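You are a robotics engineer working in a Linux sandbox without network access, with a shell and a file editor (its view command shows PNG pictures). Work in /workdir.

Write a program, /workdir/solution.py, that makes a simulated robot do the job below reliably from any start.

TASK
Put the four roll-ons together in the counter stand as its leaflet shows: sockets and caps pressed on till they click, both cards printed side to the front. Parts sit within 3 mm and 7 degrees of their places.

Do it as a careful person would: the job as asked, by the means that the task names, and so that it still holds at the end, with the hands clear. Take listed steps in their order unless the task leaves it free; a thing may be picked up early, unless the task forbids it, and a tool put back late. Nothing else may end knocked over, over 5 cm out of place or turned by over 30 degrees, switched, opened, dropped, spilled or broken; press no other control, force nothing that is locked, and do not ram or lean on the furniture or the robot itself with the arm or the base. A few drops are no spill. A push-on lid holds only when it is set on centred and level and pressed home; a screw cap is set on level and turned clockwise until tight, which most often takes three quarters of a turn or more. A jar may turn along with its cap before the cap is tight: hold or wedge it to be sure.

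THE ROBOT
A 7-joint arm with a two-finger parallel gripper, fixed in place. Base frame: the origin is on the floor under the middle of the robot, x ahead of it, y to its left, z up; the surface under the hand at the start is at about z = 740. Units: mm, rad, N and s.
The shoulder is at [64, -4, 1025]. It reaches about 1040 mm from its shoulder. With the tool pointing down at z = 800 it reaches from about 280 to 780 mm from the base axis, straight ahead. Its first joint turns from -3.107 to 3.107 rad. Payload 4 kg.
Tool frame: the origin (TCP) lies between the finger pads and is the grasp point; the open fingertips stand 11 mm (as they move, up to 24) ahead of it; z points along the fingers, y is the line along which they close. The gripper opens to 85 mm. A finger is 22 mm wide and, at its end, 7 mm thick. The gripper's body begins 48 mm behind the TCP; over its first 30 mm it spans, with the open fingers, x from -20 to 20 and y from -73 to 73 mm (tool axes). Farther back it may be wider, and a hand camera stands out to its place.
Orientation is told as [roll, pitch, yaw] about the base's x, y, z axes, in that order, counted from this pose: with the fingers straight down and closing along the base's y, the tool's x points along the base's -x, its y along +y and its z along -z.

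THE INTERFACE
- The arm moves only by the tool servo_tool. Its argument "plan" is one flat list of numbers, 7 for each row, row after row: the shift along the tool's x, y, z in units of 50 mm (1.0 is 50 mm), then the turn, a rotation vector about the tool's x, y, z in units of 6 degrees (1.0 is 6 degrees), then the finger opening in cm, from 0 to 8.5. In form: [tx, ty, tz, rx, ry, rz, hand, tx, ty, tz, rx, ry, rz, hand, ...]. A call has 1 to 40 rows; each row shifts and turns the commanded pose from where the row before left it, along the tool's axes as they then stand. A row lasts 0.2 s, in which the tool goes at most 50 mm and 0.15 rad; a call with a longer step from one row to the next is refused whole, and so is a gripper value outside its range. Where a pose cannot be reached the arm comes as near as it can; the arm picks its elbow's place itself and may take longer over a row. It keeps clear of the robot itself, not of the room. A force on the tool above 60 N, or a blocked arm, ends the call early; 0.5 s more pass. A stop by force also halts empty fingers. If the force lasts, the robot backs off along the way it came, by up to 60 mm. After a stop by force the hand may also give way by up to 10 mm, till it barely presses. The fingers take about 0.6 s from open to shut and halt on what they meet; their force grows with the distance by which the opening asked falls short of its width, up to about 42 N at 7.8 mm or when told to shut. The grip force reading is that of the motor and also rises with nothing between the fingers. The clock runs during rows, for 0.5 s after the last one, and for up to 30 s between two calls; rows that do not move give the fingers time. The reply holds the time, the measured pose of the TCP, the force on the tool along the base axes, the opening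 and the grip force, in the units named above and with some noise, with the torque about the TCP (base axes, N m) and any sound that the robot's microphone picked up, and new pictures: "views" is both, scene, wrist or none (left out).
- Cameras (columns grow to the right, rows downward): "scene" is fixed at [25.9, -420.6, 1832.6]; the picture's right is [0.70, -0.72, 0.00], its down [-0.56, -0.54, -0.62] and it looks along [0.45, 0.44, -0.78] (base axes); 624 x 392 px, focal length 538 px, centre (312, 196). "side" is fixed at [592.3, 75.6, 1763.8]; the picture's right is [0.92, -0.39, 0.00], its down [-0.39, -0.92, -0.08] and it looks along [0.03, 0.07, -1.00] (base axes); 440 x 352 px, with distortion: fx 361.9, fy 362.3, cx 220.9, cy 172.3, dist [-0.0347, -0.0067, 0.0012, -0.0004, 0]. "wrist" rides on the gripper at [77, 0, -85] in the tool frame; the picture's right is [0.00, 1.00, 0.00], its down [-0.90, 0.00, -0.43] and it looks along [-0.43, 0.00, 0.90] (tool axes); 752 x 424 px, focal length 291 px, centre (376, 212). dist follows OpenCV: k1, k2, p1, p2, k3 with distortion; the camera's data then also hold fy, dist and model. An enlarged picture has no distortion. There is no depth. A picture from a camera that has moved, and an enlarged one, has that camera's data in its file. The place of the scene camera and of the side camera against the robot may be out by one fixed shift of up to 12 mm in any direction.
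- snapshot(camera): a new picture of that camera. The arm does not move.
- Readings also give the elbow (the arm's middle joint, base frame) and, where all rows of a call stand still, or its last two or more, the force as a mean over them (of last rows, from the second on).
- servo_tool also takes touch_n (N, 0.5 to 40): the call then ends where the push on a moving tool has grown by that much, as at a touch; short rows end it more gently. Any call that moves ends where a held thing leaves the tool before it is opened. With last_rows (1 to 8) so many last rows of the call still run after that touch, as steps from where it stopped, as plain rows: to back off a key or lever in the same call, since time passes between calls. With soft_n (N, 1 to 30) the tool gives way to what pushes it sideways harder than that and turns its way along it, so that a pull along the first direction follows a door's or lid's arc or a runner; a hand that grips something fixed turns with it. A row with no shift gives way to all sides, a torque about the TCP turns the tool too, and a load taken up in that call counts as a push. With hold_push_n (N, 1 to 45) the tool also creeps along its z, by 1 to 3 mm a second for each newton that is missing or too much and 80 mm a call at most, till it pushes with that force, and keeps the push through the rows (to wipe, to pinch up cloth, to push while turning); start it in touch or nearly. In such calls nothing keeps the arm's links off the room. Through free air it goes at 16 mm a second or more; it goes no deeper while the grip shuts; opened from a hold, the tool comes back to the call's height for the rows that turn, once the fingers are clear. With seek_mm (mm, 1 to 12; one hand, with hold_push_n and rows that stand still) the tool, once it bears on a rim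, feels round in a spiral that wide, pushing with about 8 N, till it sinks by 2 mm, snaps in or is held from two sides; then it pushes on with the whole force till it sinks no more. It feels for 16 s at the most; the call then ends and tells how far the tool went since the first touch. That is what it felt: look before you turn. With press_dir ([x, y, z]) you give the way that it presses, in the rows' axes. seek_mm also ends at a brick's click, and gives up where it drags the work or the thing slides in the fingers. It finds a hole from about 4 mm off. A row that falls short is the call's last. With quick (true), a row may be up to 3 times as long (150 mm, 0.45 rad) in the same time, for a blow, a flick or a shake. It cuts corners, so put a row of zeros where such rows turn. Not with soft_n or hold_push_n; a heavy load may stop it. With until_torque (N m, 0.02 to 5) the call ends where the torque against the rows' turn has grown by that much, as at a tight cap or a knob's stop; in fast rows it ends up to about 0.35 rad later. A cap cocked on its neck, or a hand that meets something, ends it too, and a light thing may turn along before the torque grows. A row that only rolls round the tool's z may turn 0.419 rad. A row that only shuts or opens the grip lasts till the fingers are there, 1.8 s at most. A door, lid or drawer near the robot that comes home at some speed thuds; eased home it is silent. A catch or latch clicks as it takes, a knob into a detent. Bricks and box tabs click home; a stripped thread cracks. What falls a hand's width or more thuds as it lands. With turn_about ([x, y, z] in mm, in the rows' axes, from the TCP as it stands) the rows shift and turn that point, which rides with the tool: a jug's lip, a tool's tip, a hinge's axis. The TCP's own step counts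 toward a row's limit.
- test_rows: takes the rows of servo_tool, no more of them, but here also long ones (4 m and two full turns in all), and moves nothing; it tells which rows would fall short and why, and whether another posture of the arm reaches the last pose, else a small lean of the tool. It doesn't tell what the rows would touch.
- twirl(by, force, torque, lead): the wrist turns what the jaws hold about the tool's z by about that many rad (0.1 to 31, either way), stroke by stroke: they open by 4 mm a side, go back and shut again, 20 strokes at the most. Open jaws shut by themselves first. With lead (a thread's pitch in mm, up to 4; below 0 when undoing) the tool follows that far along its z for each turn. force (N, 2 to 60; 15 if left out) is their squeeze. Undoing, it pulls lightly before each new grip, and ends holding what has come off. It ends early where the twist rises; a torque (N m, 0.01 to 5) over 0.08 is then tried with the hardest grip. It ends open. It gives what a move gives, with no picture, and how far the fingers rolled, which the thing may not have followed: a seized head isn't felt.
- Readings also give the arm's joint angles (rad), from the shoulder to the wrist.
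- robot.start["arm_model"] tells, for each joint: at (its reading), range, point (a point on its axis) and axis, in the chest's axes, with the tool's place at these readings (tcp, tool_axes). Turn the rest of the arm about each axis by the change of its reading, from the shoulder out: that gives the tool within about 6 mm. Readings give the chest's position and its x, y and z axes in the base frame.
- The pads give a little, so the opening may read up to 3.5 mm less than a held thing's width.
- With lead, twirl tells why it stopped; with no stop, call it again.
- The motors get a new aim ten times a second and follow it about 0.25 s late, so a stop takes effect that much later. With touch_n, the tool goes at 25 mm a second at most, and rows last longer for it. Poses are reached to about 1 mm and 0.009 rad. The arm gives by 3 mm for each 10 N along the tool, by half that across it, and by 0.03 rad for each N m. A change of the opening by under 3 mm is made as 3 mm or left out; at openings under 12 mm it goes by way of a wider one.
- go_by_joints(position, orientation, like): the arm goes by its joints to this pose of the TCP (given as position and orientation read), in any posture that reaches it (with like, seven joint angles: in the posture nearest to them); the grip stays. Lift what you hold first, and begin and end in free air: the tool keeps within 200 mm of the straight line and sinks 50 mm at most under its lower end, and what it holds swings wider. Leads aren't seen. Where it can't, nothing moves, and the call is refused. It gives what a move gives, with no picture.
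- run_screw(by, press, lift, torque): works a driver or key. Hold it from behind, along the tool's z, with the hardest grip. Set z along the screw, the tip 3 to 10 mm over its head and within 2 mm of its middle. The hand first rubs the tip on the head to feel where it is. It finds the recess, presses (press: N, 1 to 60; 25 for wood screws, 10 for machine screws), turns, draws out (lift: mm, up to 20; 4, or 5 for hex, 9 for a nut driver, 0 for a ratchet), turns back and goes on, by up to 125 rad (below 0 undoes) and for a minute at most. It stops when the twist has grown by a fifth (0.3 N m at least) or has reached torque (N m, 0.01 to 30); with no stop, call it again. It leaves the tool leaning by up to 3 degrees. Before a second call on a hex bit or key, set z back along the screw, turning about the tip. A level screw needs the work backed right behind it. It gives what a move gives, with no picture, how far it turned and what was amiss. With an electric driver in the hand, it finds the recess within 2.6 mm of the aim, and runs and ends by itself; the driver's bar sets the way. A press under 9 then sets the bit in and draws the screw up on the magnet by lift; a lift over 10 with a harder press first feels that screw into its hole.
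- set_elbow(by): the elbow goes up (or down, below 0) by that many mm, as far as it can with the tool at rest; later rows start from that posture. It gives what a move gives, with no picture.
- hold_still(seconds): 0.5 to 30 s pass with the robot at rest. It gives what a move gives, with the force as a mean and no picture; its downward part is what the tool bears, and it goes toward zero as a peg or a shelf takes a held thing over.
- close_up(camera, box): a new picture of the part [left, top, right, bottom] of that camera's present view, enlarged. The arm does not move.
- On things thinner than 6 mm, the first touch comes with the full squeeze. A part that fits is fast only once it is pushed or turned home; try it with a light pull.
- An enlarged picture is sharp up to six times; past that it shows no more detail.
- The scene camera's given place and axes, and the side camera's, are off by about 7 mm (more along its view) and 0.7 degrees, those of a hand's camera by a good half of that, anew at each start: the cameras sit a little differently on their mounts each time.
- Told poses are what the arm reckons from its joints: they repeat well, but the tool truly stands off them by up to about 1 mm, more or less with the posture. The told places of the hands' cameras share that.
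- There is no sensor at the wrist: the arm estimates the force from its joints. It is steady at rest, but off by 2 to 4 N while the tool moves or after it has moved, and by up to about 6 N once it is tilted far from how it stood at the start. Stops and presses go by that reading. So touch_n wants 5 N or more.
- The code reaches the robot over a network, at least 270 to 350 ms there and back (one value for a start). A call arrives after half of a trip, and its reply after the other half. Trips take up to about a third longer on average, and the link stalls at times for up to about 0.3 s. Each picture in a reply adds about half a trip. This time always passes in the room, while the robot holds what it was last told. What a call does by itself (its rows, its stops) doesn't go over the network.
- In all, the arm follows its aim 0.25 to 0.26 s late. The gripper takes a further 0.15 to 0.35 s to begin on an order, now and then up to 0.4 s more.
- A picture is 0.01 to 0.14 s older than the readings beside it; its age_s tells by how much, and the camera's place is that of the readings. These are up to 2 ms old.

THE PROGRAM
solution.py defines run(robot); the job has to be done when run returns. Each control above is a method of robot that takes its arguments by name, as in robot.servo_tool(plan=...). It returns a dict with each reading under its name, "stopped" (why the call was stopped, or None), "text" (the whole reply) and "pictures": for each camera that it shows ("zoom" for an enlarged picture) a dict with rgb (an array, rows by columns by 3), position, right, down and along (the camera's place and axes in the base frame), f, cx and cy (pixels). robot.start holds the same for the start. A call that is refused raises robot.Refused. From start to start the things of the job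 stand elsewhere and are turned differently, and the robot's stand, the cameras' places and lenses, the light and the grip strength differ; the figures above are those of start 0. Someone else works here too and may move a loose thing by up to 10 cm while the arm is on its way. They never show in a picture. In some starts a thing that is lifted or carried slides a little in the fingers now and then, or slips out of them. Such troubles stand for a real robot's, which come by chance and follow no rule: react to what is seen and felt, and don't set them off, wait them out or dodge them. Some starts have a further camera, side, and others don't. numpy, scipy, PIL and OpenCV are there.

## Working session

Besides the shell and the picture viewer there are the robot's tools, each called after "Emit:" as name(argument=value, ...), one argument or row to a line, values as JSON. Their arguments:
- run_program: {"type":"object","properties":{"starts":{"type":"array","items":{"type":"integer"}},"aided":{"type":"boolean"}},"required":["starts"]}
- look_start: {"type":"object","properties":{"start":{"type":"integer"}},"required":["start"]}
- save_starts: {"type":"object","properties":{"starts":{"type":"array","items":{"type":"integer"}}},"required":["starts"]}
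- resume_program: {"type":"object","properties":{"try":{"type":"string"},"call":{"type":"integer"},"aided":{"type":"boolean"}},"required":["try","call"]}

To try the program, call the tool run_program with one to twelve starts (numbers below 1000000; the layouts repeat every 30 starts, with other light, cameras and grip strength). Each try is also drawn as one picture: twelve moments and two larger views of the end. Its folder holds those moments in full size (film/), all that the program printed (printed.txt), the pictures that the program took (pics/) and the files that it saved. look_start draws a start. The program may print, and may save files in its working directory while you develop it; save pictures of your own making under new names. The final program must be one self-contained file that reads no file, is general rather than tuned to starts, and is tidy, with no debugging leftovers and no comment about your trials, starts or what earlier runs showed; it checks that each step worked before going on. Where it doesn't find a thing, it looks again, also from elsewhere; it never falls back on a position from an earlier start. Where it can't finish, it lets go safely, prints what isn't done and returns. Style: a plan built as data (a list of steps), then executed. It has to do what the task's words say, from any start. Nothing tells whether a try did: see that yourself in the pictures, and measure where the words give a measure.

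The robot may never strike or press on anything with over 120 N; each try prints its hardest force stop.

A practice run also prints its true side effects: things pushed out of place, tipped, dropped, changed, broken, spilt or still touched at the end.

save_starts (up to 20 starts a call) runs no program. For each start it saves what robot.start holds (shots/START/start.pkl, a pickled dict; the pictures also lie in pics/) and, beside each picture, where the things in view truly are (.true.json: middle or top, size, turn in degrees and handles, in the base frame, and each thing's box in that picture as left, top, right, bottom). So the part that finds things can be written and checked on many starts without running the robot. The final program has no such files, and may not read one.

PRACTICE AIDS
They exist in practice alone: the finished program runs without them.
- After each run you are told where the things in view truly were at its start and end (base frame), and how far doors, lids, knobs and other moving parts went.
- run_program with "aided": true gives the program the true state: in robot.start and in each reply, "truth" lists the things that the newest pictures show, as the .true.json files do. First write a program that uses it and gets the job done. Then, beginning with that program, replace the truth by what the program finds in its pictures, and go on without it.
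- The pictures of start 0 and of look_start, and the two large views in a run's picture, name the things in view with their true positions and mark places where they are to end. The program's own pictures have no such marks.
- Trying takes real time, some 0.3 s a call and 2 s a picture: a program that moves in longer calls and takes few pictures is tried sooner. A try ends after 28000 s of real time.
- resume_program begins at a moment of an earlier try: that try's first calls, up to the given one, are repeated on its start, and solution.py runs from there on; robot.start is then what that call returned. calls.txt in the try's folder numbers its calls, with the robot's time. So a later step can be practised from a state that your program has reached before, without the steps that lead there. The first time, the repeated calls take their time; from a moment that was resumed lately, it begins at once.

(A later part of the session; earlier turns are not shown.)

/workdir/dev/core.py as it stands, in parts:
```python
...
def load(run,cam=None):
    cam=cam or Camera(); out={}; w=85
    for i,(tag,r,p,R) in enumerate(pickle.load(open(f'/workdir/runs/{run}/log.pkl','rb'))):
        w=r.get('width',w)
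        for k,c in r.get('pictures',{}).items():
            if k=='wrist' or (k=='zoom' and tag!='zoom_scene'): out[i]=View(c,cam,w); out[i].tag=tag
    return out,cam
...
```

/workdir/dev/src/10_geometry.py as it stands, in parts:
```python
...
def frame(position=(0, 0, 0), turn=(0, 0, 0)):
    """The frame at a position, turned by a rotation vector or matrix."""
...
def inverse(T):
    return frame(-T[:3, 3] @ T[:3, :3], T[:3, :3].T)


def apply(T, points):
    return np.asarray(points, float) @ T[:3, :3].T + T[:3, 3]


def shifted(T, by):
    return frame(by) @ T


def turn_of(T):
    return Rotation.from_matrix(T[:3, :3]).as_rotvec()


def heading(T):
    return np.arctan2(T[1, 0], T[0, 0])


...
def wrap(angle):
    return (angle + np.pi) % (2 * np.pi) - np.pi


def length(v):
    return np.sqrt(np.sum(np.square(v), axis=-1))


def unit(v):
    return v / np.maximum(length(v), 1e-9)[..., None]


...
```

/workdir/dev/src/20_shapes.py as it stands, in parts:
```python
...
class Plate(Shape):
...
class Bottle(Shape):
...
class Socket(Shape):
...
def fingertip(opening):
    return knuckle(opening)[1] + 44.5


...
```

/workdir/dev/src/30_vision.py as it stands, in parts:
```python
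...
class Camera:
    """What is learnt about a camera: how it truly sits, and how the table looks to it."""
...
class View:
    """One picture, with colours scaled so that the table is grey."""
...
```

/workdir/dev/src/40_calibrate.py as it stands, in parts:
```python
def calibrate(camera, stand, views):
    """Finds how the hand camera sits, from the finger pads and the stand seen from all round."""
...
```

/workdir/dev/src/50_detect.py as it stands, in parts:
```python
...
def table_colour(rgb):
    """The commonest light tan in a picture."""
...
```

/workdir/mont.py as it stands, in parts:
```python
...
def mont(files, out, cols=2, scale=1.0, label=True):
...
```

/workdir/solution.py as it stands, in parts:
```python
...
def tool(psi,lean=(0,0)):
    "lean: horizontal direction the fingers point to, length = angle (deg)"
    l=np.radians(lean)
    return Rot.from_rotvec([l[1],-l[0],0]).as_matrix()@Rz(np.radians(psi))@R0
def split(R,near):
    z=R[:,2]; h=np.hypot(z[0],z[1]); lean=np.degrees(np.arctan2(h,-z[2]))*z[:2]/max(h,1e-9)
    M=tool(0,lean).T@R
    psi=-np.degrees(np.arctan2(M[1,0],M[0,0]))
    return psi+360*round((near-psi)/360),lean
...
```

View /workdir/start0/pics/000_scene.png

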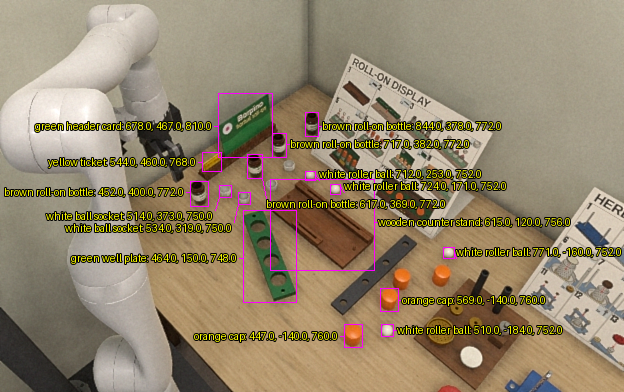

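```bash
cd /workdir && cat mont.py; ls runs runs/005_start0 runs/006_start31; python3 -c "
import json
for t in json.load(open('shots/0/pics/000_side.true.json'))['things']: print(t)
"; ls shots/0/pics
```

```text
import sys, cv2, numpy as np
def mont(files, out, cols=2, scale=1.0, label=True):
    ims=[cv2.imread(f) if isinstance(f,str) else f for f in files]
    ims=[cv2.resize(i,None,fx=scale,fy=scale,interpolation=cv2.INTER_CUBIC if scale>1 else cv2.INTER_AREA) for i in ims]
    h=max(i.shape[0] for i in ims); w=max(i.shape[1] for i in ims)
    rows=(len(ims)+cols-1)//cols
    M=np.zeros((rows*h,cols*w,3),np.uint8)
    for k,i in enumerate(ims):
        if label and isinstance(files[k],str):
            i=i.copy(); cv2.putText(i,'/'.join(files[k].split('/')[-3::2])[:-4],(3,12),0,0.4,(0,255,255),1)
        M[k//cols*h:k//cols*h+i.shape[0],k%cols*w:k%cols*w+i.shape[1]]=i
    cv2.imwrite(out,M)
if __name__=='__main__':
    mont(sys.argv[4:],sys.argv[1],int(sys.argv[2]),float(sys.argv[3]))
runs:
003_start0
004_start0
005_start0
006_start30
006_start31
006_start32
006_start33
006_start34
006_start35
006_start36
006_start37
006_start38
006_start39

runs/005_start0:
calls.txt
film
film.png
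log.pkl
pics
printed.txt
solution.py

runs/006_start31:
calls.txt
film
film.png
log.pkl
pics
printed.txt
solution.py
{'name': 'wooden counter stand', 'centre': [615.0, 120.0, 756.0], 'size': [256.0, 112.0, 32.0], 'yaw': -90.0, 'tilt': 0, 'foot_top_z': [740.0, 772.0], 'box': [188, 134, 260, 233]}
{'name': 'green well plate', 'centre': [464.0, 150.0, 748.0], 'size': [252.0, 54.0, 16.0], 'yaw': 65.0, 'tilt': 0, 'foot_top_z': [740.0, 756.0], 'box': [159, 150, 182, 240]}
{'name': 'green header card', 'centre': [678.0, 467.0, 810.0], 'size': [180.0, 3.0, 125.0], 'yaw': 2.0, 'tilt': 2, 'foot_top_z': [748.0, 873.0], 'box': [162, 34, 225, 79]}
{'name': 'yellow ticket', 'centre': [544.0, 460.0, 768.0], 'size': [60.0, 3.0, 40.0], 'yaw': 2.0, 'tilt': 0, 'foot_top_z': [748.0, 788.0], 'box': [143, 77, 164, 90]}
{'name': 'brown roll-on bottle', 'centre': [617.0, 369.0, 772.0], 'size': [37.0, 37.0, 64.0], 'yaw': 122.0, 'tilt': 0, 'foot_top_z': [740.0, 804.0], 'box': [182, 94, 197, 111]}
{'name': 'white roller ball', 'centre': [510.0, -184.0, 752.0], 'size': [25.0, 25.0, 25.0], 'yaw': 31.0, 'tilt': 0, 'foot_top_z': [740.0, 765.0], 'box': [228, 295, 236, 304]}
{'name': 'brown roll-on bottle', 'centre': [452.0, 400.0, 772.0], 'size': [37.0, 37.0, 64.0], 'yaw': 119.0, 'tilt': 0, 'foot_top_z': [740.0, 804.0], 'box': [124, 107, 141, 124]}
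{'name': 'white roller ball', 'centre': [771.0, -160.0, 752.0], 'size': [25.0, 25.0, 25.0], 'yaw': -103.0, 'tilt': 0, 'foot_top_z': [740.0, 765.0], 'box': [309, 248, 319, 258]}
{'name': 'brown roll-on bottle', 'centre': [717.0, 382.0, 772.0], 'size': [37.0, 37.0, 64.0], 'yaw': 1.0, 'tilt': 0, 'foot_top_z': [740.0, 804.0], 'box': [214, 76, 227, 94]}
{'name': 'white roller ball', 'centre': [712.0, 253.0, 752.0], 'size': [25.0, 25.0, 25.0], 'yaw': -112.0, 'tilt': 0, 'foot_top_z': [740.0, 765.0], 'box': [232, 124, 240, 132]}
{'name': 'brown roll-on bottle', 'centre': [844.0, 378.0, 772.0], 'size': [37.0, 37.0, 64.0], 'yaw': 86.0, 'tilt': 0, 'foot_top_z': [740.0, 804.0], 'box': [254, 60, 269, 79]}
{'name': 'white roller ball', 'centre': [724.0, 171.0, 752.0], 'size': [25.0, 25.0, 25.0], 'yaw': -45.0, 'tilt': 0, 'foot_top_z': [740.0, 765.0], 'box': [247, 148, 256, 156]}
{'name': 'white ball socket', 'centre': [514.0, 373.0, 750.0], 'size': [31.0, 31.0, 20.0], 'yaw': -82.0, 'tilt': 0, 'foot_top_z': [740.0, 760.0], 'box': [151, 111, 162, 122]}
{'name': 'orange cap', 'centre': [447.0, -140.0, 760.0], 'size': [37.0, 37.0, 40.0], 'yaw': -120.0, 'tilt': 0, 'foot_top_z': [740.0, 780.0], 'box': [197, 285, 212, 302]}
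{'name': 'white ball socket', 'centre': [534.0, 319.0, 750.0], 'size': [31.0, 31.0, 20.0], 'yaw': 29.0, 'tilt': 0, 'foot_top_z': [740.0, 760.0], 'box': [165, 125, 176, 136]}
{'name': 'orange cap', 'centre': [569.0, -140.0, 760.0], 'size': [37.0, 37.0, 40.0], 'yaw': -81.0, 'tilt': 0, 'foot_top_z': [740.0, 780.0], 'box': [238, 269, 252, 285]}
000_scene.json
000_scene.png
000_scene.true.json
000_side.json
000_side.png
000_side.true.json
000_wrist.json
000_wrist.png
000_wrist.true.json
```

```bash
cd /workdir/dev && cat > t0.py <<'E'
from core import *
V,cam=load('006_start37')
mont([V[i].rgb[...,::-1].copy() for i in (1,2,3,4,5,6)],'../v/a.png',2,1)
E
python3 t0.py; cat ../runs/005_start0/calls.txt | head -20
```

```text
1 3.3 s servo_tool
2 3.7 s snapshot
3 5.8 s servo_tool
4 6.9 s servo_tool
5 8.0 s servo_tool
6 9.2 s servo_tool
7 10.3 s servo_tool
8 11.3 s servo_tool
9 12.4 s servo_tool
10 13.5 s servo_tool
11 14.6 s servo_tool
12 15.7 s servo_tool
13 16.8 s servo_tool
14 17.9 s servo_tool
15 18.9 s servo_tool
16 20.1 s servo_tool
17 21.2 s servo_tool
18 22.4 s servo_tool
19 23.7 s servo_tool
20 24.8 s servo_tool
```

View /workdir/v/a.png

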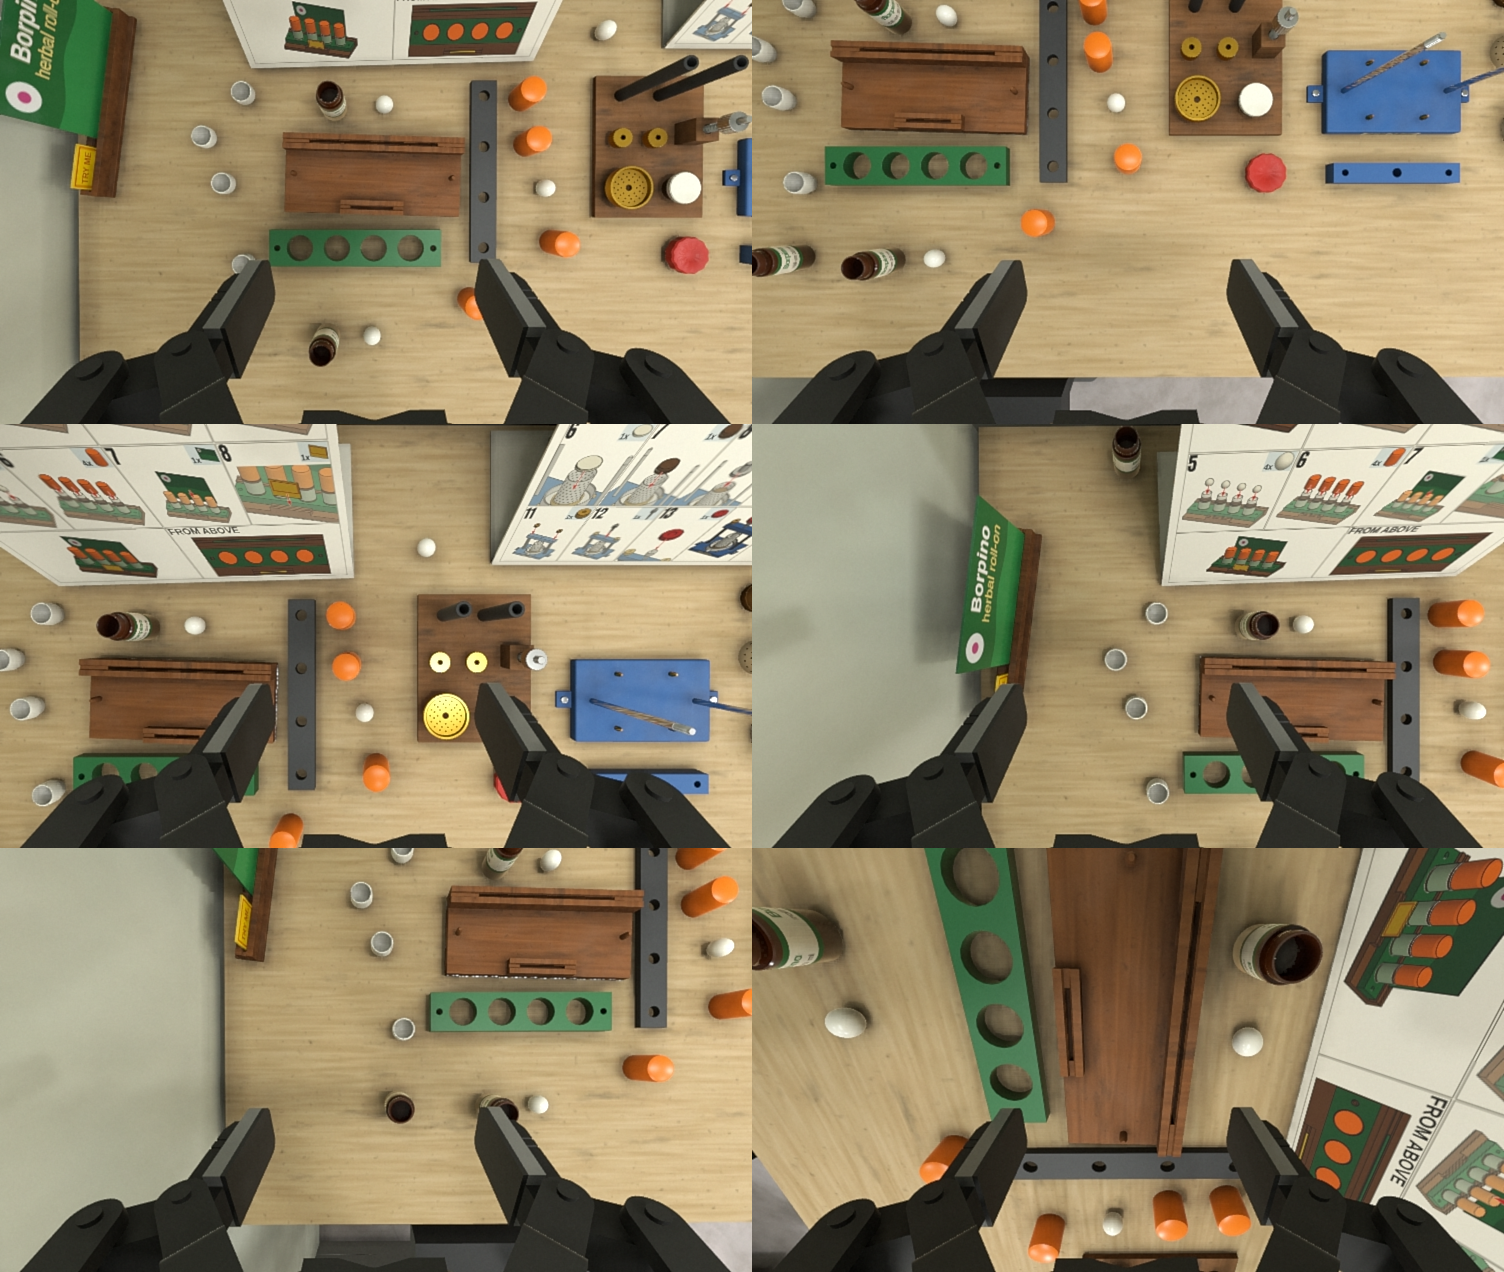

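```bash
cd /workdir/dev && cat > src/60_arm.py <<'E'
# ---------------------------------------------------------------- the arm

SHOULDER = np.array([60.0, 0, 1025])
DOWN = frame(turn=np.pi * Y)


def tool_frame(position, spin, lean=(0, 0)):
    """The tool spun about the vertical, then leant so that the fingers point along lean."""
    return frame(position, (lean[1], -lean[0], 0)) @ frame(turn=spin * Z) @ DOWN


def bearing(point):
    return np.arctan2(point[1] - SHOULDER[1], point[0] - SHOULDER[0])


def attitude(T, roll=0.0):
    """Position, spin and lean of a tool frame, with the spin nearest to that roll of the wrist."""
    lean = np.arccos(np.clip(-T[2, 2], -1, 1)) * unit(T[:2, 2])
    spin = heading(T @ inverse(tool_frame(T[:3, 3], 0, lean)) if not lean.any() else
                   frame(turn=(-lean[1], lean[0], 0)) @ T @ DOWN)
    near = bearing(T[:3, 3]) + roll - np.pi
    return np.array([*T[:3, 3], near + wrap(spin - near), *lean])


class Arm:
    """Moves the tool between frames and keeps the newest readings."""

    def __init__(self, robot):
        self.robot, self.camera = robot, Camera()
        self.take(robot.start)
        self.aim, self.opening = self.pose, min(85.0, self.width)

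    def take(self, reply):
        turn = Rotation.from_euler('xyz', reply['orientation']).as_matrix()
        self.reply, self.pose = reply, frame(reply['position'], turn) @ DOWN
        self.width, self.force = reply['width'], np.array(reply['ft_force'])
        self.roll = reply['joint angles'][6]

    def rows(self, goals, step):
        start, rows, last = attitude(self.aim, self.roll), [], self.aim
        for end in map(attitude, goals):
            way = end - start
            count = int(np.ceil(max(length(way[:3]) / step, length(way[3:]) / 0.13, 1e-6)))
            for k in range(1, count + 1):
                at = start + way * k / count
                pose = tool_frame(at[:3], at[3], at[4:])
                rows.append(inverse(last) @ pose)
                last = pose
            start = end
        return rows

    def move(self, *goals, opening=None, step=40, rest=2, **options):
        """Goes through the goals; tells whether it got there without a stop."""
        self.opening = self.opening if opening is None else float(np.clip(opening, 0, 85))
        rows = self.rows(goals, step) + [np.eye(4)] * rest
        for k in range(0, len(rows), 40):
            plan = [[*row[:3, 3] / 50, *turn_of(row) / np.radians(6), self.opening / 10] for row in rows[k:k + 40]]
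            self.take(self.robot.servo_tool(plan=np.ravel(plan).tolist(), **options))
            if self.reply['stopped']:
                break
        free = not self.reply['stopped'] and 'hold_push_n' not in options and 'soft_n' not in options
        self.aim = (goals[-1] if goals else self.aim) if free else self.pose
        return not self.reply['stopped']

    def view(self, around=None, radius=0):
        """A picture from the hand; with a point, an enlarged one of what lies within radius of it."""
        if around is None:
            return View(self.robot.snapshot(camera='wrist')['pictures']['wrist'], self.camera, self.width)
        x, y, z = apply(inverse(self.pose @ CAMERA_IN_TOOL @ self.camera.mount), around)
        size = np.array([752, 424])
        half = size / 2 * np.clip(291 * radius / max(z, 1) / 212, 1 / 6, 1)
        middle = np.clip(size / 2 + 291 * np.array([x, y]) / max(z, 1), half, size - half)
        box = np.round([*middle - half, *middle + half]).astype(int).tolist()
        return View(self.robot.close_up(camera='wrist', box=box)['pictures']['zoom'], self.camera, self.width)
E
cat > xl.py <<'E'
# exploration helpers (development only)
import pickle, os
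np.set_printoptions(suppress=True, precision=2, linewidth=170)
class Tap:
    def __init__(s, robot): s.r=robot; s.start=robot.start; s.Refused=robot.Refused; s.log=[('start',robot.start,None,None)]; s.loud=1
    def __getattr__(s, name):
        def call(**kw):
            r=getattr(s.r,name)(**kw); s.log.append((name,r,None,None))
            if 'truth' in r: s.truth=r['truth']
            if s.loud and 'position' in r and name!='snapshot':
                print(len(s.log)-1,name[:5],{k:v for k,v in kw.items() if k!='plan'} or '',round(r['t'],1),r['position'],r['orientation'],'F',r['ft_force'],'w',r['width'],r['finger_force'],r['stopped'] or '',{k:v for k,v in r.items() if k not in("joints allow a turn about the tool's z of",'stopped','text','t','position','orientation','ft_force','moment','width','finger_force','joint angles','elbow','chest position','chest axes','pictures','arm_model','truth')} or '')
            return r
        return call
    def save(s): pickle.dump(s.log,open('log.pkl','wb'))
def true(robot,word):
    return [t for t in robot.start['truth'] if t['name'].split()[-1]==word]
def tpose(t): return frame((t['centre'][0],t['centre'][1],t['foot_top_z'][0]),np.radians(t['yaw'])*Z)
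def show(tag,T): print('  ',tag,T[:3,3],np.degrees(turn_of(T)))
def calib(arm,st):
    sx,sy,_=st[:3,3]; vs=[];zs=[]
    for T in (tool_frame((sx,sy,900),-np.pi/2),tool_frame((sx-50,sy,870),-np.pi,(0.7,0)),tool_frame((sx,sy,900),-1.5*np.pi)):
        arm.move(T); vs.append(arm.view()); zs.append(arm.view(st[:3,3]+16*Z,110))
    st,c=calibrate(arm.camera,st,vs+zs); show('stand',st); show('mount',arm.camera.mount); return st
E
cat > mk.sh <<'E'
#!/bin/bash
cd /workdir/dev; (for f in src/*.py "$@"; do cat $f; echo; echo; done) > ../solution.py
E
chmod +x mk.sh
cat > e1.py <<'E'
def run(robot):
    robot=Tap(robot); arm=Arm(robot)
    try:
        print(os.getcwd(), os.path.exists('/workdir/dev/cal0.pk'))
        arm.move(tool_frame((520,40,1070),-np.pi,(0.44,0)))
        arm.camera.table_colour=table_colour(arm.view().rgb)
        st=calib(arm,tpose(true(robot,'stand')[0]))
        print('STATE',st.tolist(),arm.camera.mount.tolist(),arm.camera.table_colour.tolist())
        pl=tpose(true(robot,'plate')[0])
        h=heading(pl); spin=h+np.pi/2; spin=spin if abs(wrap(spin+np.pi))<np.pi/2 else spin+np.pi
        G=tool_frame(pl[:3,3]+(16-8+20)*Z,spin)
        arm.move(shifted(G,100*Z),opening=45)
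        f=fit(Plate(),pl,[arm.view(),arm.view(pl[:3,3],70)],SLIDE_AND_TURN); show('plate',f.pose); print(f.share,f.seen); pl=f.pose
        spin+=wrap(heading(pl)-h)
        G=tool_frame(pl[:3,3]+(4+fingertip(23))*Z,spin); show('G',G)
        arm.move(shifted(G,20*Z)); v=arm.view()
        f=fit(Plate(),pl,[v],SLIDE_AND_TURN); show('plate',f.pose); print(f.share,f.seen)
        arm.move(G,touch_n=8,step=5); arm.view()
        arm.move(opening=0,rest=1); arm.move(rest=3); arm.view()
        held=inverse(arm.pose)@pl
        arm.move(shifted(arm.aim,60*Z),step=15); v=arm.view()
        f=fit(Plate(),arm.pose@held,[v],(2,2,2,.05,.05,.05)); show('in hand',inverse(f.pose)@v.tool@held); print(f.share,f.seen)
        held=inverse(v.tool)@f.pose
        seat=st@frame(16*Z)
        if abs(wrap(heading(seat)-heading(pl)))>np.pi/2: seat=seat@frame(turn=np.pi*Z)
        P=seat@inverse(held)
        arm.move(shifted(P,50*Z),shifted(P,16*Z),step=25); v=arm.view()
        f=fit(Plate(),arm.pose@held,[v],(2,2,2,.05,.05,.05)); show('in hand',inverse(f.pose)@v.tool@held); print(f.share,f.seen)
        show('off',inverse(seat)@f.pose); show('P',P)
        arm.move(shifted(P,-3*Z),touch_n=10,step=3); v=arm.view()
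        f=fit(Plate(),arm.pose@held,[v],(2,2,2,.05,.05,.05)); show('off',inverse(seat)@f.pose)
        arm.move(rest=3)
        arm.move(opening=40,rest=1); arm.move(rest=3)
        arm.move(shifted(arm.aim,100*Z),step=20); v=arm.view()
        f=fit(Plate(),seat,[v],(2,2,2,.05,.05,.05)); show('off',inverse(seat)@f.pose)
    finally: robot.save()
E
./mk.sh xl.py e1.py
```

```text
(no output)
```

Emit:
run_program(
  starts=[0],
  aided=true,
)

```text
start 0: the program ran to its end; ended at 54 s after 32 calls; force stops 0; side effects: none; picture: runs/007_start0/film.png
truly, at the start (base frame, mm): wooden counter stand middle [615.0, 120.0, 756.0], turned -90.0 degrees; green well plate middle [464.0, 150.0, 748.0], turned 65.0 degrees; green header card middle [678.0, 467.0, 810.0], turned 2.0 degrees; yellow ticket middle [544.0, 460.0, 768.0], turned 2.0 degrees; brown roll-on bottle middle [617.0, 369.0, 772.0], turned 122.0 degrees; white roller ball middle [510.0, -184.0, 752.0], turned 31.0 degrees; brown roll-on bottle middle [452.0, 400.0, 772.0], turned 119.0 degrees; white roller ball middle [771.0, -160.0, 752.0], turned -103.0 degrees; brown roll-on bottle middle [717.0, 382.0, 772.0], turned 1.0 degrees; white roller ball middle [712.0, 253.0, 752.0], turned -112.0 degrees; brown roll-on bottle middle [844.0, 378.0, 772.0], turned 86.0 degrees; white roller ball middle [724.0, 171.0, 752.0], turned -45.0 degrees; white ball socket middle [514.0, 373.0, 750.0], turned -82.0 degrees; orange cap middle [447.0, -140.0, 760.0], turned -120.0 degrees; white ball socket middle [534.0, 319.0, 750.0], turned 29.0 degrees; orange cap middle [569.0, -140.0, 760.0], turned -81.0 degrees
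truly, at the end (base frame, mm): wooden counter stand middle [615.0, 120.0, 756.0], turned -90.0 degrees; green well plate middle [616.0, 121.0, 764.0], turned 90.0 degrees; green header card middle [678.0, 467.0, 810.0], turned 2.0 degrees; yellow ticket middle [544.0, 460.0, 768.0], turned 2.0 degrees; brown roll-on bottle middle [617.0, 369.0, 772.0], turned 122.0 degrees; white roller ball middle [510.0, -184.0, 752.0], turned 31.0 degrees; brown roll-on bottle middle [452.0, 400.0, 772.0], turned 119.0 degrees; white roller ball middle [771.0, -160.0, 752.0], turned -103.0 degrees; brown roll-on bottle middle [717.0, 382.0, 772.0], turned 1.0 degrees; white roller ball middle [712.0, 253.0, 752.0], turned -112.0 degrees; brown roll-on bottle middle [844.0, 378.0, 772.0], turned 86.0 degrees; white roller ball middle [724.0, 171.0, 752.0], turned -45.0 degrees; white ball socket middle [514.0, 373.0, 750.0], turned -82.0 degrees; orange cap middle [447.0, -140.0, 760.0], turned -120.0 degrees; white ball socket middle [534.0, 319.0, 750.0], turned 29.0 degrees; orange cap middle [569.0, -140.0, 760.0], turned -81.0 degrees
1431636, -0.000968356056821663, 0.0, 119.74567739714276], [0.0, 0.0, 1.0, 739.2151229533955], [0.0, 0.0, 0.0, 1.0]] [[0.999985035675294, -0.003556943582797652, 0.004156510294676391, 2.3153658759199565], [0.0035504887426764924, 0.9999924812855955, 0.0015592953427553931, 0.5605807722814217], [-0.0041620253686256645, -0.0015445143659434907, 0.9999901459615511, -3.531885204970327], [0.0, 0.0, 0.0, 1.0]] [195.0, 162.0, 114.0]
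12 servo  26.3 [464.0, 150.5, 867.9] [-0.002, 0.0, 2.705] F [1.0, -1.2, 1.2] w 45.1 0.1  {'mean force': [1.16, -1.19, 1.11]}
   plate [463.97 149.45 740.  ] [ 0.    0.   65.38]
0.8975979772439949 791
   G [463.97 149.45 768.21] [-175.86   38.37    0.  ]
15 servo  29.3 [463.8, 149.5, 787.7] [0.0, -0.002, 2.712] F [0.3, 0.7, 2.9] w 45.1 0.0  {'mean force': [1.04, 0.76, 1.88]}
   plate [464.28 148.9  740.  ] [ 0.    0.   65.36]
0.7219251336898396 374
17 servo {'touch_n': 8} 32.1 [464.5, 149.5, 768.6] [0.0, -0.002, 2.712] F [1.7, -0.5, 2.7] w 45.1 0.0  {'mean force': [1.82, -0.41, 2.67]}
19 servo  34.9 [464.6, 149.7, 767.6] [0.0, -0.002, 2.712] F [0.1, 0.0, 3.9] w 15.1 41.2  {'mean force': [1.61, -0.62, 2.97]}
20 servo  36.4 [464.3, 149.7, 767.6] [0.0, -0.002, 2.712] F [-0.7, 0.0, 2.9] w 15.1 41.7  {'mean force': [0.36, -0.18, 2.49]}
22 servo  39.0 [464.4, 150.1, 828.1] [0.0, -0.002, 2.712] F [0.6, -0.1, -1.4] w 15.1 42.6  {'mean force': [0.43, 0.2, -1.15]}
   in hand [-0.21 -0.38  0.66] [-0.57 -0.03  0.17]
0.8862275449101796 334
24 servo  42.7 [614.4, 119.8, 798.8] [0.0, 0.004, 3.14] F [0.6, -0.1, 1.2] w 15.1 41.9  {'mean force': [0.64, -0.05, 1.14]}
   in hand [-0.05 -0.07 -0.04] [ 0.29 -0.05 -0.04]
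0.8018018018018018 333
   off [-0.19 -0.1  15.58] [-0.13  0.15 -0.07]
   P [614.58 119.88 783.48] [-179.97   -0.18   -0.72]
26 servo {'touch_n': 10} 46.0 [615.3, 119.9, 783.4] [-0.002, 0.002, 3.141] F [0.1, 0.0, 8.1] w 15.1 41.8  {'mean force': [-0.04, 0.24, 8.32]}
   off [ 0.69 -0.68 -0.13] [ 0.24 -0.09 -0.04]
28 servo  48.1 [615.5, 120.0, 783.4] [-0.002, 0.002, 3.141] F [0.4, 0.0, 7.6] w 15.1 41.6  {'mean force': [0.36, 0.31, 8.18]}
29 servo  50.0 [615.4, 119.9, 783.4] [-0.002, 0.004, 3.14] F [0.9, 0.5, 3.4] w 40.3 0.1  {'mean force': [0.8, 0.59, 3.47]}
30 servo  51.5 [615.5, 119.9, 783.4] [-0.002, 0.004, 3.14] F [0.9, 0.5, 3.5] w 40.3 0.3  {'mean force': [0.86, 0.55, 3.44]}
31 servo  53.7 [615.0, 119.6, 880.4] [-0.002, 0.004, 3.141] F [0.3, 1.4, 0.5] w 40.3 0.1  {'mean force': [0.03, 1.11, 0.79]}
   off [ 0.6  -0.79 -0.41] [ 0.55 -0.09 -0.05]
```

```bash
cd /workdir && head -14 runs/007_start0/printed.txt | cut -c1-700; ls runs/007_start0/pics | grep png | tr '\n' ' '; cd runs/007_start0/pics; python3 ../../../mont.py ../../../v/a.png 2 0.8 $(ls *wrist.png | tail -6 | head -4)
```

```text
/workdir/runs/007_start0 True
1 servo  6.1 [520.0, 39.9, 1069.9] [-0.002, 0.436, 3.14] F [-0.3, 1.6, 0.5] w 85.3 0.0  {'mean force': [-0.41, 1.5, 0.77]}
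3 servo  10.6 [615.1, 119.8, 899.7] [0.0, 0.0, -1.569] F [1.2, -1.3, 1.9] w 85.3 0.0  {'mean force': [1.18, -0.98, 2.08]}
6 servo  15.8 [565.2, 120.0, 869.9] [0.003, 0.703, -3.138] F [1.4, -0.1, 2.9] w 85.3 0.0  {'mean force': [1.64, -0.32, 2.89]}
9 servo  21.1 [614.9, 120.0, 899.7] [0.002, 0.002, 1.572] F [0.3, 0.5, 1.1] w 85.3 0.1  {'mean force': [0.32, 0.61, 1.25]}
   stand [614.28 119.75 739.22] [ -0.    -0.   -90.06]
   mount [ 2.32  0.56 -3.53] [-0.09  0.24  0.2 ]
STATE [[-0.000968356056821663, 0.9999995311431636, 0.0, 614.2773245216588], [-0.9999995311431636, -0.000968356056821663, 0.0, 119.74567739714276], [0.0, 0.0, 1.0, 739.2151229533955], [0.0, 0.0, 0.0, 1.0]] [[0.999985035675294, -0.003556943582797652, 0.004156510294676391, 2.3153658759199565], [0.0035504887426764924, 0.9999924812855955, 0.0015592953427553931, 0.5605807722814217], [-0.0041620253686256645, -0.0015445143659434907, 0.9999901459615511, -3.531885204970327], [0.0, 0.0, 0.0, 1.0]] [195.0, 162.0, 114.0]
12 servo  26.3 [464.0, 150.5, 867.9] [-0.002, 0.0, 2.705] F [1.0, -1.2, 1.2] w 45.1 0.1  {'mean force': [1.16, -1.19, 1.11]}
   plate [463.97 149.45 740.  ] [ 0.    0.   65.38]
0.8975979772439949 791
   G [463.97 149.45 768.21] [-175.86   38.37    0.  ]
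15 servo  29.3 [463.8, 149.5, 787.7] [0.0, -0.002, 2.712] F [0.3, 0.7, 2.9] w 45.1 0.0  {'mean force': [1.04, 0.76, 1.88]}
   plate [464.28 148.9  740.  ] [ 0.    0.   65.36]
000_scene.png 000_side.png 000_wrist.png 003_wrist.png 005_wrist.png 006_zoom.png 009_wrist.png 010_zoom.png 013_wrist.png 014_zoom.png 017_wrist.png 018_zoom.png 021_wrist.png 023_wrist.png 027_wrist.png 030_wrist.png 032_wrist.png 035_wrist.png 041_wrist.png 
```

View /workdir/v/a.png

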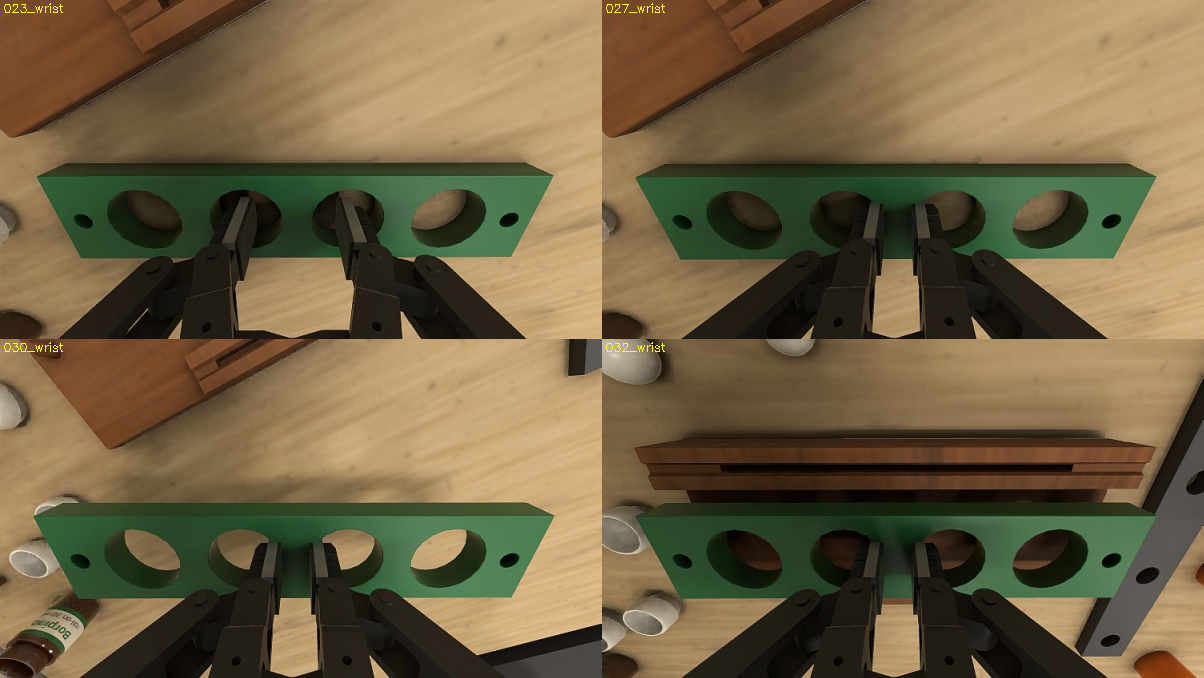

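```bash
cd /workdir/dev && cat >> xl.py <<'E'
def restore(arm):
    import ast
    l=[x for x in open('/workdir/runs/007_start0/printed.txt') if x.startswith('STATE')][0][6:]
    a,b,c=ast.literal_eval('['+l.replace(']] [','] ],[').strip()+']')
    arm.camera.mount=np.array(b); arm.camera.table_colour=np.array(c); return np.array(a)
FREE=(2,2,2,.05,.05,0)
def xpick(arm,shape,pose,tipz,spin,lean=(0,0),open_=None,squeeze=0):
    w=2*shape.radius; G=lambda pose:tool_frame(pose[:3,3]+(tipz+fingertip(w))*Z,spin,lean)
    if arm.pose[2,3]<900: arm.move(shifted(arm.aim,(900-arm.aim[2,3])*Z),rest=0)
    up=G(pose).copy(); up[2,3]=900
    arm.move(up,shifted(G(pose),(shape.height-tipz+15)*Z),opening=open_ or w+20)
    f=fit(shape,pose,[arm.view(pose[:3,3]+shape.height/2*Z,shape.height*.7+10)],SLIDE); print('  found',f.pose[:3,3]-pose[:3,3],round(f.share,2),f.seen); pose=f.pose
    arm.move(G(pose),touch_n=8,step=10)
    arm.move(opening=squeeze,rest=1); held=inverse(arm.pose)@pose
    up=arm.aim.copy(); up[2,3]=900; arm.move(up,step=25)
    return xheld(arm,shape,held)
def xheld(arm,shape,held):
    v=arm.view(apply(arm.pose@held,shape.height/2*Z),shape.height*.7+10)
    f=fit(shape,v.tool@held,[v],FREE,(3,1.5,.8,.5)); show('in hand %.2f %d'%(f.share,f.seen),inverse(v.tool@held)@f.pose)
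    return inverse(v.tool)@f.pose
def xgoal(seat,held,spin):
    best=min((seat@frame(turn=a*Z)@inverse(held) for a in np.radians(np.arange(0,360,.5))),key=lambda T:abs(attitude(T)[3]-spin))
    return best
def xhover(arm,shape,seat,held,spin,gap):
    P=xgoal(seat,held,spin); up=P.copy(); up[2,3]=max(900,P[2,3]+gap+30)
    here=arm.aim.copy(); here[2,3]=up[2,3]
    arm.move(here,up,shifted(P,gap*Z),step=30); held=xheld(arm,shape,held); print('  off',apply(inverse(seat),(arm.pose@held)[:3,3]))
    return held,xgoal(seat,held,spin)
E
cat > e2.py <<'E'
def run(robot):
    robot=Tap(robot); arm=Arm(robot); st=restore(arm)
    try:
        plate=fit(Plate(),st@frame(16*Z),[arm.view()],(2,2,0,0,0,.05)).pose; show('plate',inverse(st)@plate)
        spin=-np.pi/2
        for k,xy in enumerate(((617,369),(452,400))):
            held=xpick(arm,Bottle(),frame((*xy,739.5)),24,-np.pi)
            seat=plate@frame((Plate.wells[k],0,0))
            held,P=xhover(arm,Bottle(),seat,held,spin,22)
            arm.move(shifted(P,(1.5*k,0,-3)),touch_n=8,step=4)
            print('  off',apply(inverse(seat),(arm.pose@held)[:3,3]))
            if (arm.pose@held)[2,3]-seat[2,3]>3:
                arm.move(hold_push_n=10,seek_mm=4,rest=3); print(arm.reply['text']); print('  off',apply(inverse(seat),(arm.pose@held)[:3,3]))
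            arm.move(opening=52,rest=1); arm.move(shifted(arm.aim,60*Z),step=20)
            f=fit(Bottle(),seat,[arm.view(seat[:3,3]+45*Z,45)],(2,2,2,0,0,0),(3,1.5,.8,.5)); show('bottle',inverse(seat)@f.pose)
        seat=f.pose@frame(64*Z)
        held=xpick(arm,Socket(),frame((534,319,739.5)),7.5,-np.pi)
        held,P=xhover(arm,Socket(),seat,held,spin,6)
        arm.move(shifted(P,-8*Z),touch_n=6,step=3); print('  off',apply(inverse(seat),(arm.pose@held)[:3,3]))
        for n in (5,10,15,20,25,30):
            arm.move(hold_push_n=n,rest=4); print('  off',apply(inverse(seat),(arm.pose@held)[:3,3]))
        held=xheld(arm,Socket(),held)
        arm.move(opening=48,rest=1); arm.move(shifted(arm.aim,40*Z),step=20)
        f=fit(Socket(),seat@frame(-6*Z),[arm.view(seat[:3,3]+5*Z,30)],(2,2,3,0,0,0),(3,1.5,.8,.5)); show('socket',inverse(seat)@f.pose)
    finally: robot.save()
E
./mk.sh xl.py e2.py
```

```text
(no output)
```

Emit:
resume_program(
  try="runs/007_start0",
  call=31,
)

```text
start 0: the program ran to its end; ended at 144 s after 47 calls; force stops 0; side effects: none; picture: runs/008_start0/film.png
truly, at the start (base frame, mm): wooden counter stand middle [615.0, 120.0, 756.0], turned -90.0 degrees; green well plate middle [464.0, 150.0, 748.0], turned 65.0 degrees; green header card middle [678.0, 467.0, 810.0], turned 2.0 degrees; yellow ticket middle [544.0, 460.0, 768.0], turned 2.0 degrees; brown roll-on bottle middle [617.0, 369.0, 772.0], turned 122.0 degrees; white roller ball middle [510.0, -184.0, 752.0], turned 31.0 degrees; brown roll-on bottle middle [452.0, 400.0, 772.0], turned 119.0 degrees; white roller ball middle [771.0, -160.0, 752.0], turned -103.0 degrees; brown roll-on bottle middle [717.0, 382.0, 772.0], turned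 1.0 degrees; white roller ball middle [712.0, 253.0, 752.0], turned -112.0 degrees; brown roll-on bottle middle [844.0, 378.0, 772.0], turned 86.0 degrees; white roller ball middle [724.0, 171.0, 752.0], turned -45.0 degrees; white ball socket middle [514.0, 373.0, 750.0], turned -82.0 degrees; orange cap middle [447.0, -140.0, 760.0], turned -120.0 degrees; white ball socket middle [534.0, 319.0, 750.0], turned 29.0 degrees; orange cap middle [569.0, -140.0, 760.0], turned -81.0 degrees
truly, at the end (base frame, mm): wooden counter stand middle [615.0, 120.0, 756.0], turned -90.0 degrees; green well plate middle [616.0, 121.0, 764.0], turned 90.0 degrees; green header card middle [678.0, 467.0, 810.0], turned 2.0 degrees; yellow ticket middle [544.0, 460.0, 768.0], turned 2.0 degrees; brown roll-on bottle middle [616.0, 201.0, 788.0], turned -149.0 degrees; white roller ball middle [510.0, -184.0, 752.0], turned 31.0 degrees; brown roll-on bottle middle [617.0, 149.0, 788.0], turned -153.0 degrees; white roller ball middle [771.0, -160.0, 752.0], turned -103.0 degrees; brown roll-on bottle middle [717.0, 382.0, 772.0], turned 1.0 degrees; white roller ball middle [712.0, 253.0, 752.0], turned -112.0 degrees; brown roll-on bottle middle [844.0, 378.0, 772.0], turned 86.0 degrees; white roller ball middle [724.0, 171.0, 752.0], turned -45.0 degrees; white ball socket middle [514.0, 373.0, 750.0], turned -82.0 degrees; orange cap middle [447.0, -140.0, 760.0], turned -120.0 degrees; white ball socket middle [617.0, 149.0, 822.0], turned 119.0 degrees; orange cap middle [569.0, -140.0, 760.0], turned -81.0 degrees
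8 servo  107.8 [615.2, 147.5, 900.4] [-0.004, 0.003, -1.578] F [1.7, 0.0, 1.5] w 52.5 0.1  
29 servo  112.2 [534.4, 319.0, 798.5] [0.0, 0.002, 3.14] F [-0.4, -1.2, 0.5] w 52.5 0.0  {'mean force': [-0.33, -1.08, 0.34]}
  found [ 0.04 -0.26  0.  ] 0.85 177
31 servo {'touch_n': 8} 115.3 [534.4, 318.7, 770.7] [0.0, 0.002, 3.14] F [2.3, -0.3, 3.8] w 52.5 0.0  {'mean force': [2.42, -0.22, 3.77]}
32 servo  117.5 [534.4, 318.7, 770.8] [0.0, 0.002, 3.14] F [2.3, -0.3, 3.9] w 30.4 41.6  {'mean force': [2.34, -0.25, 3.8]}
33 servo  120.1 [534.5, 318.9, 900.4] [0.0, 0.002, 3.14] F [1.0, 0.5, 0.6] w 30.4 41.6  {'mean force': [0.55, 0.56, 0.62]}
   in hand 0.64 159 [-0.5  -0.11 -0.34] [-0.02  0.22  0.  ]
35 servo  125.3 [616.2, 148.1, 857.1] [0.002, 0.0, -1.578] F [1.4, -0.4, 1.9] w 30.4 41.4  {'mean force': [1.47, -0.5, 1.68]}
   in hand 0.75 159 [-0.04  0.12 -0.04] [0.23 0.03 0.  ]
  off [0.7  0.05 5.98]
37 servo {'touch_n': 6} 128.4 [616.2, 148.5, 843.9] [0.002, 0.0, -1.578] F [0.7, -0.8, 5.4] w 30.4 41.7  {'mean force': [0.82, -0.8, 5.14]}
  off [ 0.3   0.05 -7.22]
38 servo {'hold_push_n': 5} 130.0 [616.1, 148.5, 844.0] [0.002, 0.0, -1.578] F [1.1, -0.5, 3.6] w 30.4 41.9  {'mean force': [1.08, -0.67, 4.63]}
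  off [ 0.3  -0.05 -7.12]
39 servo {'hold_push_n': 10} 131.7 [616.5, 148.6, 843.8] [0.002, 0.002, -1.578] F [-0.6, -1.1, 9.5] w 30.4 41.8  {'mean force': [-0.42, -1.06, 8.44]}
  off [ 0.14  0.35 -7.33]
40 servo {'hold_push_n': 15} 133.4 [616.6, 148.5, 843.7] [0.005, 0.002, -1.578] F [-2.4, -1.1, 15.4] w 30.4 41.4  {'mean force': [-2.12, -1.21, 14.26]}
  off [ 0.24  0.55 -7.43]
41 servo {'hold_push_n': 20} 135.1 [616.8, 148.8, 843.7] [0.005, 0.0, -1.578] F [-4.0, -1.5, 19.8] w 30.4 42.2  {'mean force': [-3.53, -1.37, 18.61]}
  off [ 0.    0.74 -7.42]
42 servo {'hold_push_n': 25} 136.8 [616.5, 149.0, 842.8] [0.003, 0.0, -1.578] F [-5.6, -1.9, 24.3] w 30.4 42.0  {'mean force': [-5.56, -1.92, 23.09], 'heard': 'snap'}
  off [-0.2   0.38 -8.32]
43 servo {'hold_push_n': 30} 138.4 [616.6, 149.1, 841.9] [0.003, 0.0, -1.578] F [-7.3, -2.0, 28.8] w 30.4 41.4  {'mean force': [-7.22, -2.16, 28.45]}
  off [-0.3   0.48 -9.22]
   in hand 0.79 160 [-0.11  0.2   0.82] [ 0.8   0.06 -0.  ]
45 servo  141.4 [616.4, 149.4, 842.1] [0.003, 0.0, -1.578] F [1.2, -1.0, 1.3] w 48.3 0.0  {'mean force': [1.08, -1.03, 1.43]}
46 servo  143.1 [615.8, 148.5, 864.9] [0.002, -0.005, -1.578] F [1.3, -0.4, -0.4] w 48.3 0.1  {'mean force': [1.23, -0.51, -0.14]}
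   socket [-0.51  0.16 -8.21] [0. 0. 0.]
```

```bash
cd /workdir; head -36 runs/008_start0/printed.txt | cut -c1-220; tail -5 runs/008_start0/calls.txt; cd runs/008_start0/pics; python3 ../../../mont.py ../../../v/a.png 3 0.55 $(ls *zoom.png | tail -9)
```

```text
   plate [-0.56  0.95 16.  ] [ 0.    0.   -0.01]
2 servo  55.5 [614.7, 119.8, 899.4] [-0.002, 0.003, 3.141] F [1.0, 0.6, 0.8] w 40.3 0.2  
3 servo  58.6 [617.4, 369.2, 840.9] [0.002, 0.0, 3.14] F [0.1, -0.7, 2.4] w 57.5 0.2  {'mean force': [0.67, -0.61, 2.1]}
  found [ 0.33 -1.11  0.  ] 0.94 180
5 servo {'touch_n': 8} 62.6 [617.4, 367.8, 785.7] [0.002, 0.0, 3.14] F [1.3, -0.2, 3.7] w 57.5 0.0  {'mean force': [1.33, -0.22, 3.53]}
6 servo  64.7 [617.5, 367.8, 786.0] [0.002, 0.002, 3.14] F [1.2, 0.0, 3.3] w 36.8 42.3  {'mean force': [1.26, -0.13, 3.41]}
7 servo  67.0 [618.4, 368.1, 899.4] [0.002, 0.0, 3.14] F [0.9, 0.1, 0.2] w 36.8 41.6  {'mean force': [0.51, 0.19, 0.15]}
   in hand 0.86 197 [-0.44 -0.15 -0.38] [0.06 0.13 0.  ]
9 servo  72.4 [615.2, 201.5, 823.9] [0.002, -0.002, -1.576] F [1.3, 1.3, 1.9] w 36.8 41.5  {'mean force': [1.09, 1.02, 1.49]}
   in hand 0.81 197 [ 0.03  0.13 -0.07] [ 0.08 -0.08  0.  ]
  off [ 0.56 -0.19 21.74]
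11 servo {'touch_n': 8} 75.7 [615.5, 201.3, 802.5] [-0.005, -0.007, -1.576] F [0.4, -0.7, 4.5] w 36.8 41.2 stopped in row 8: the force on the tool changed by as much as was asked; the commanded pose now lies on the row's
  off [ 1.   -0.22  0.34]
12 servo  77.1 [615.5, 201.3, 802.5] [-0.005, -0.007, -1.576] F [0.6, -0.6, 4.1] w 52.5 0.0  {'mean force': [0.48, -0.64, 4.14]}
13 servo  79.0 [615.5, 201.6, 862.9] [-0.003, -0.007, -1.576] F [1.8, -0.3, -0.3] w 52.5 0.0  {'mean force': [1.34, -0.35, 0.07]}
   bottle [0.48 0.37 0.27] [0. 0. 0.]
15 servo  80.8 [615.3, 201.1, 899.4] [-0.003, -0.007, -1.576] F [2.4, -0.9, 2.0] w 52.5 0.1  
16 servo  85.1 [452.2, 399.9, 840.8] [-0.002, 0.0, -3.136] F [0.3, -0.1, 2.4] w 57.5 0.0  {'mean force': [0.84, -0.15, 2.25]}
  found [ 0.68 -0.26  0.  ] 0.97 181
18 servo {'touch_n': 8} 89.3 [452.5, 399.9, 785.8] [-0.002, 0.0, -3.136] F [0.9, 0.4, 3.5] w 57.5 0.1  {'mean force': [1.01, 0.28, 3.34]}
19 servo  91.5 [452.6, 400.0, 786.2] [-0.002, 0.002, -3.136] F [0.8, 0.5, 3.4] w 36.3 41.5  {'mean force': [0.88, 0.33, 3.34]}
20 servo  93.8 [452.4, 399.4, 899.5] [-0.002, 0.0, -3.136] F [0.1, -1.6, 0.8] w 36.3 41.6  {'mean force': [0.28, -1.72, 0.48]}
   in hand 0.90 184 [-0.55  0.25 -0.14] [0.04 0.16 0.  ]
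22 servo  99.1 [614.9, 147.6, 823.3] [0.002, 0.002, -1.58] F [0.1, 0.4, 1.2] w 36.3 42.1  {'mean force': [0.21, 0.53, 0.93]}
   in hand 0.84 184 [ 0.04  0.06 -0.03] [ 0.01 -0.08  0.  ]
  off [ 0.13 -0.22 21.22]
24 servo {'touch_n': 8} 102.5 [615.9, 148.0, 802.2] [-0.004, 0.003, -1.579] F [-0.1, 0.5, 2.5] w 36.3 41.4 stopped in row 9: the force on the tool changed by as much as was asked; the commanded pose now lies on the row's
  off [-0.32  0.49  0.12]
25 servo  104.2 [615.8, 148.0, 802.2] [-0.004, 0.003, -1.579] F [0.2, 0.6, 1.8] w 52.5 0.1  {'mean force': [0.33, 0.59, 1.76]}
26 servo  106.1 [615.6, 148.2, 862.5] [-0.004, 0.003, -1.579] F [-0.7, 0.9, 0.9] w 52.5 0.0  {'mean force': [-0.58, 1.2, 1.17]}
   bottle [-0.54  0.9   0.22] [0. 0. 0.]
28 servo  107.8 [615.2, 147.5, 900.4] [-0.004, 0.003, -1.578] F [1.7, 0.0, 1.5] w 52.5 0.1  
29 servo  112.2 [534.4, 319.0, 798.5] [0.0, 0.002, 3.14] F [-0.4, -1.2, 0.5] w 52.5 0.0  {'mean force': [-0.33, -1.08, 0.34]}
  found [ 0.04 -0.26  0.  ] 0.85 177
31 servo {'touch_n': 8} 115.3 [534.4, 318.7, 770.7] [0.0, 0.002, 3.14] F [2.3, -0.3, 3.8] w 52.5 0.0  {'mean force': [2.42, -0.22, 3.77]}
32 servo  117.5 [534.4, 318.7, 770.8] [0.0, 0.002, 3.14] F [2.3, -0.3, 3.9] w 30.4 41.6  {'mean force': [2.34, -0.25, 3.8]}
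74 138.4 s servo_tool
75 138.8 s close_up
76 141.4 s servo_tool
77 143.1 s servo_tool
78 143.5 s close_up
```

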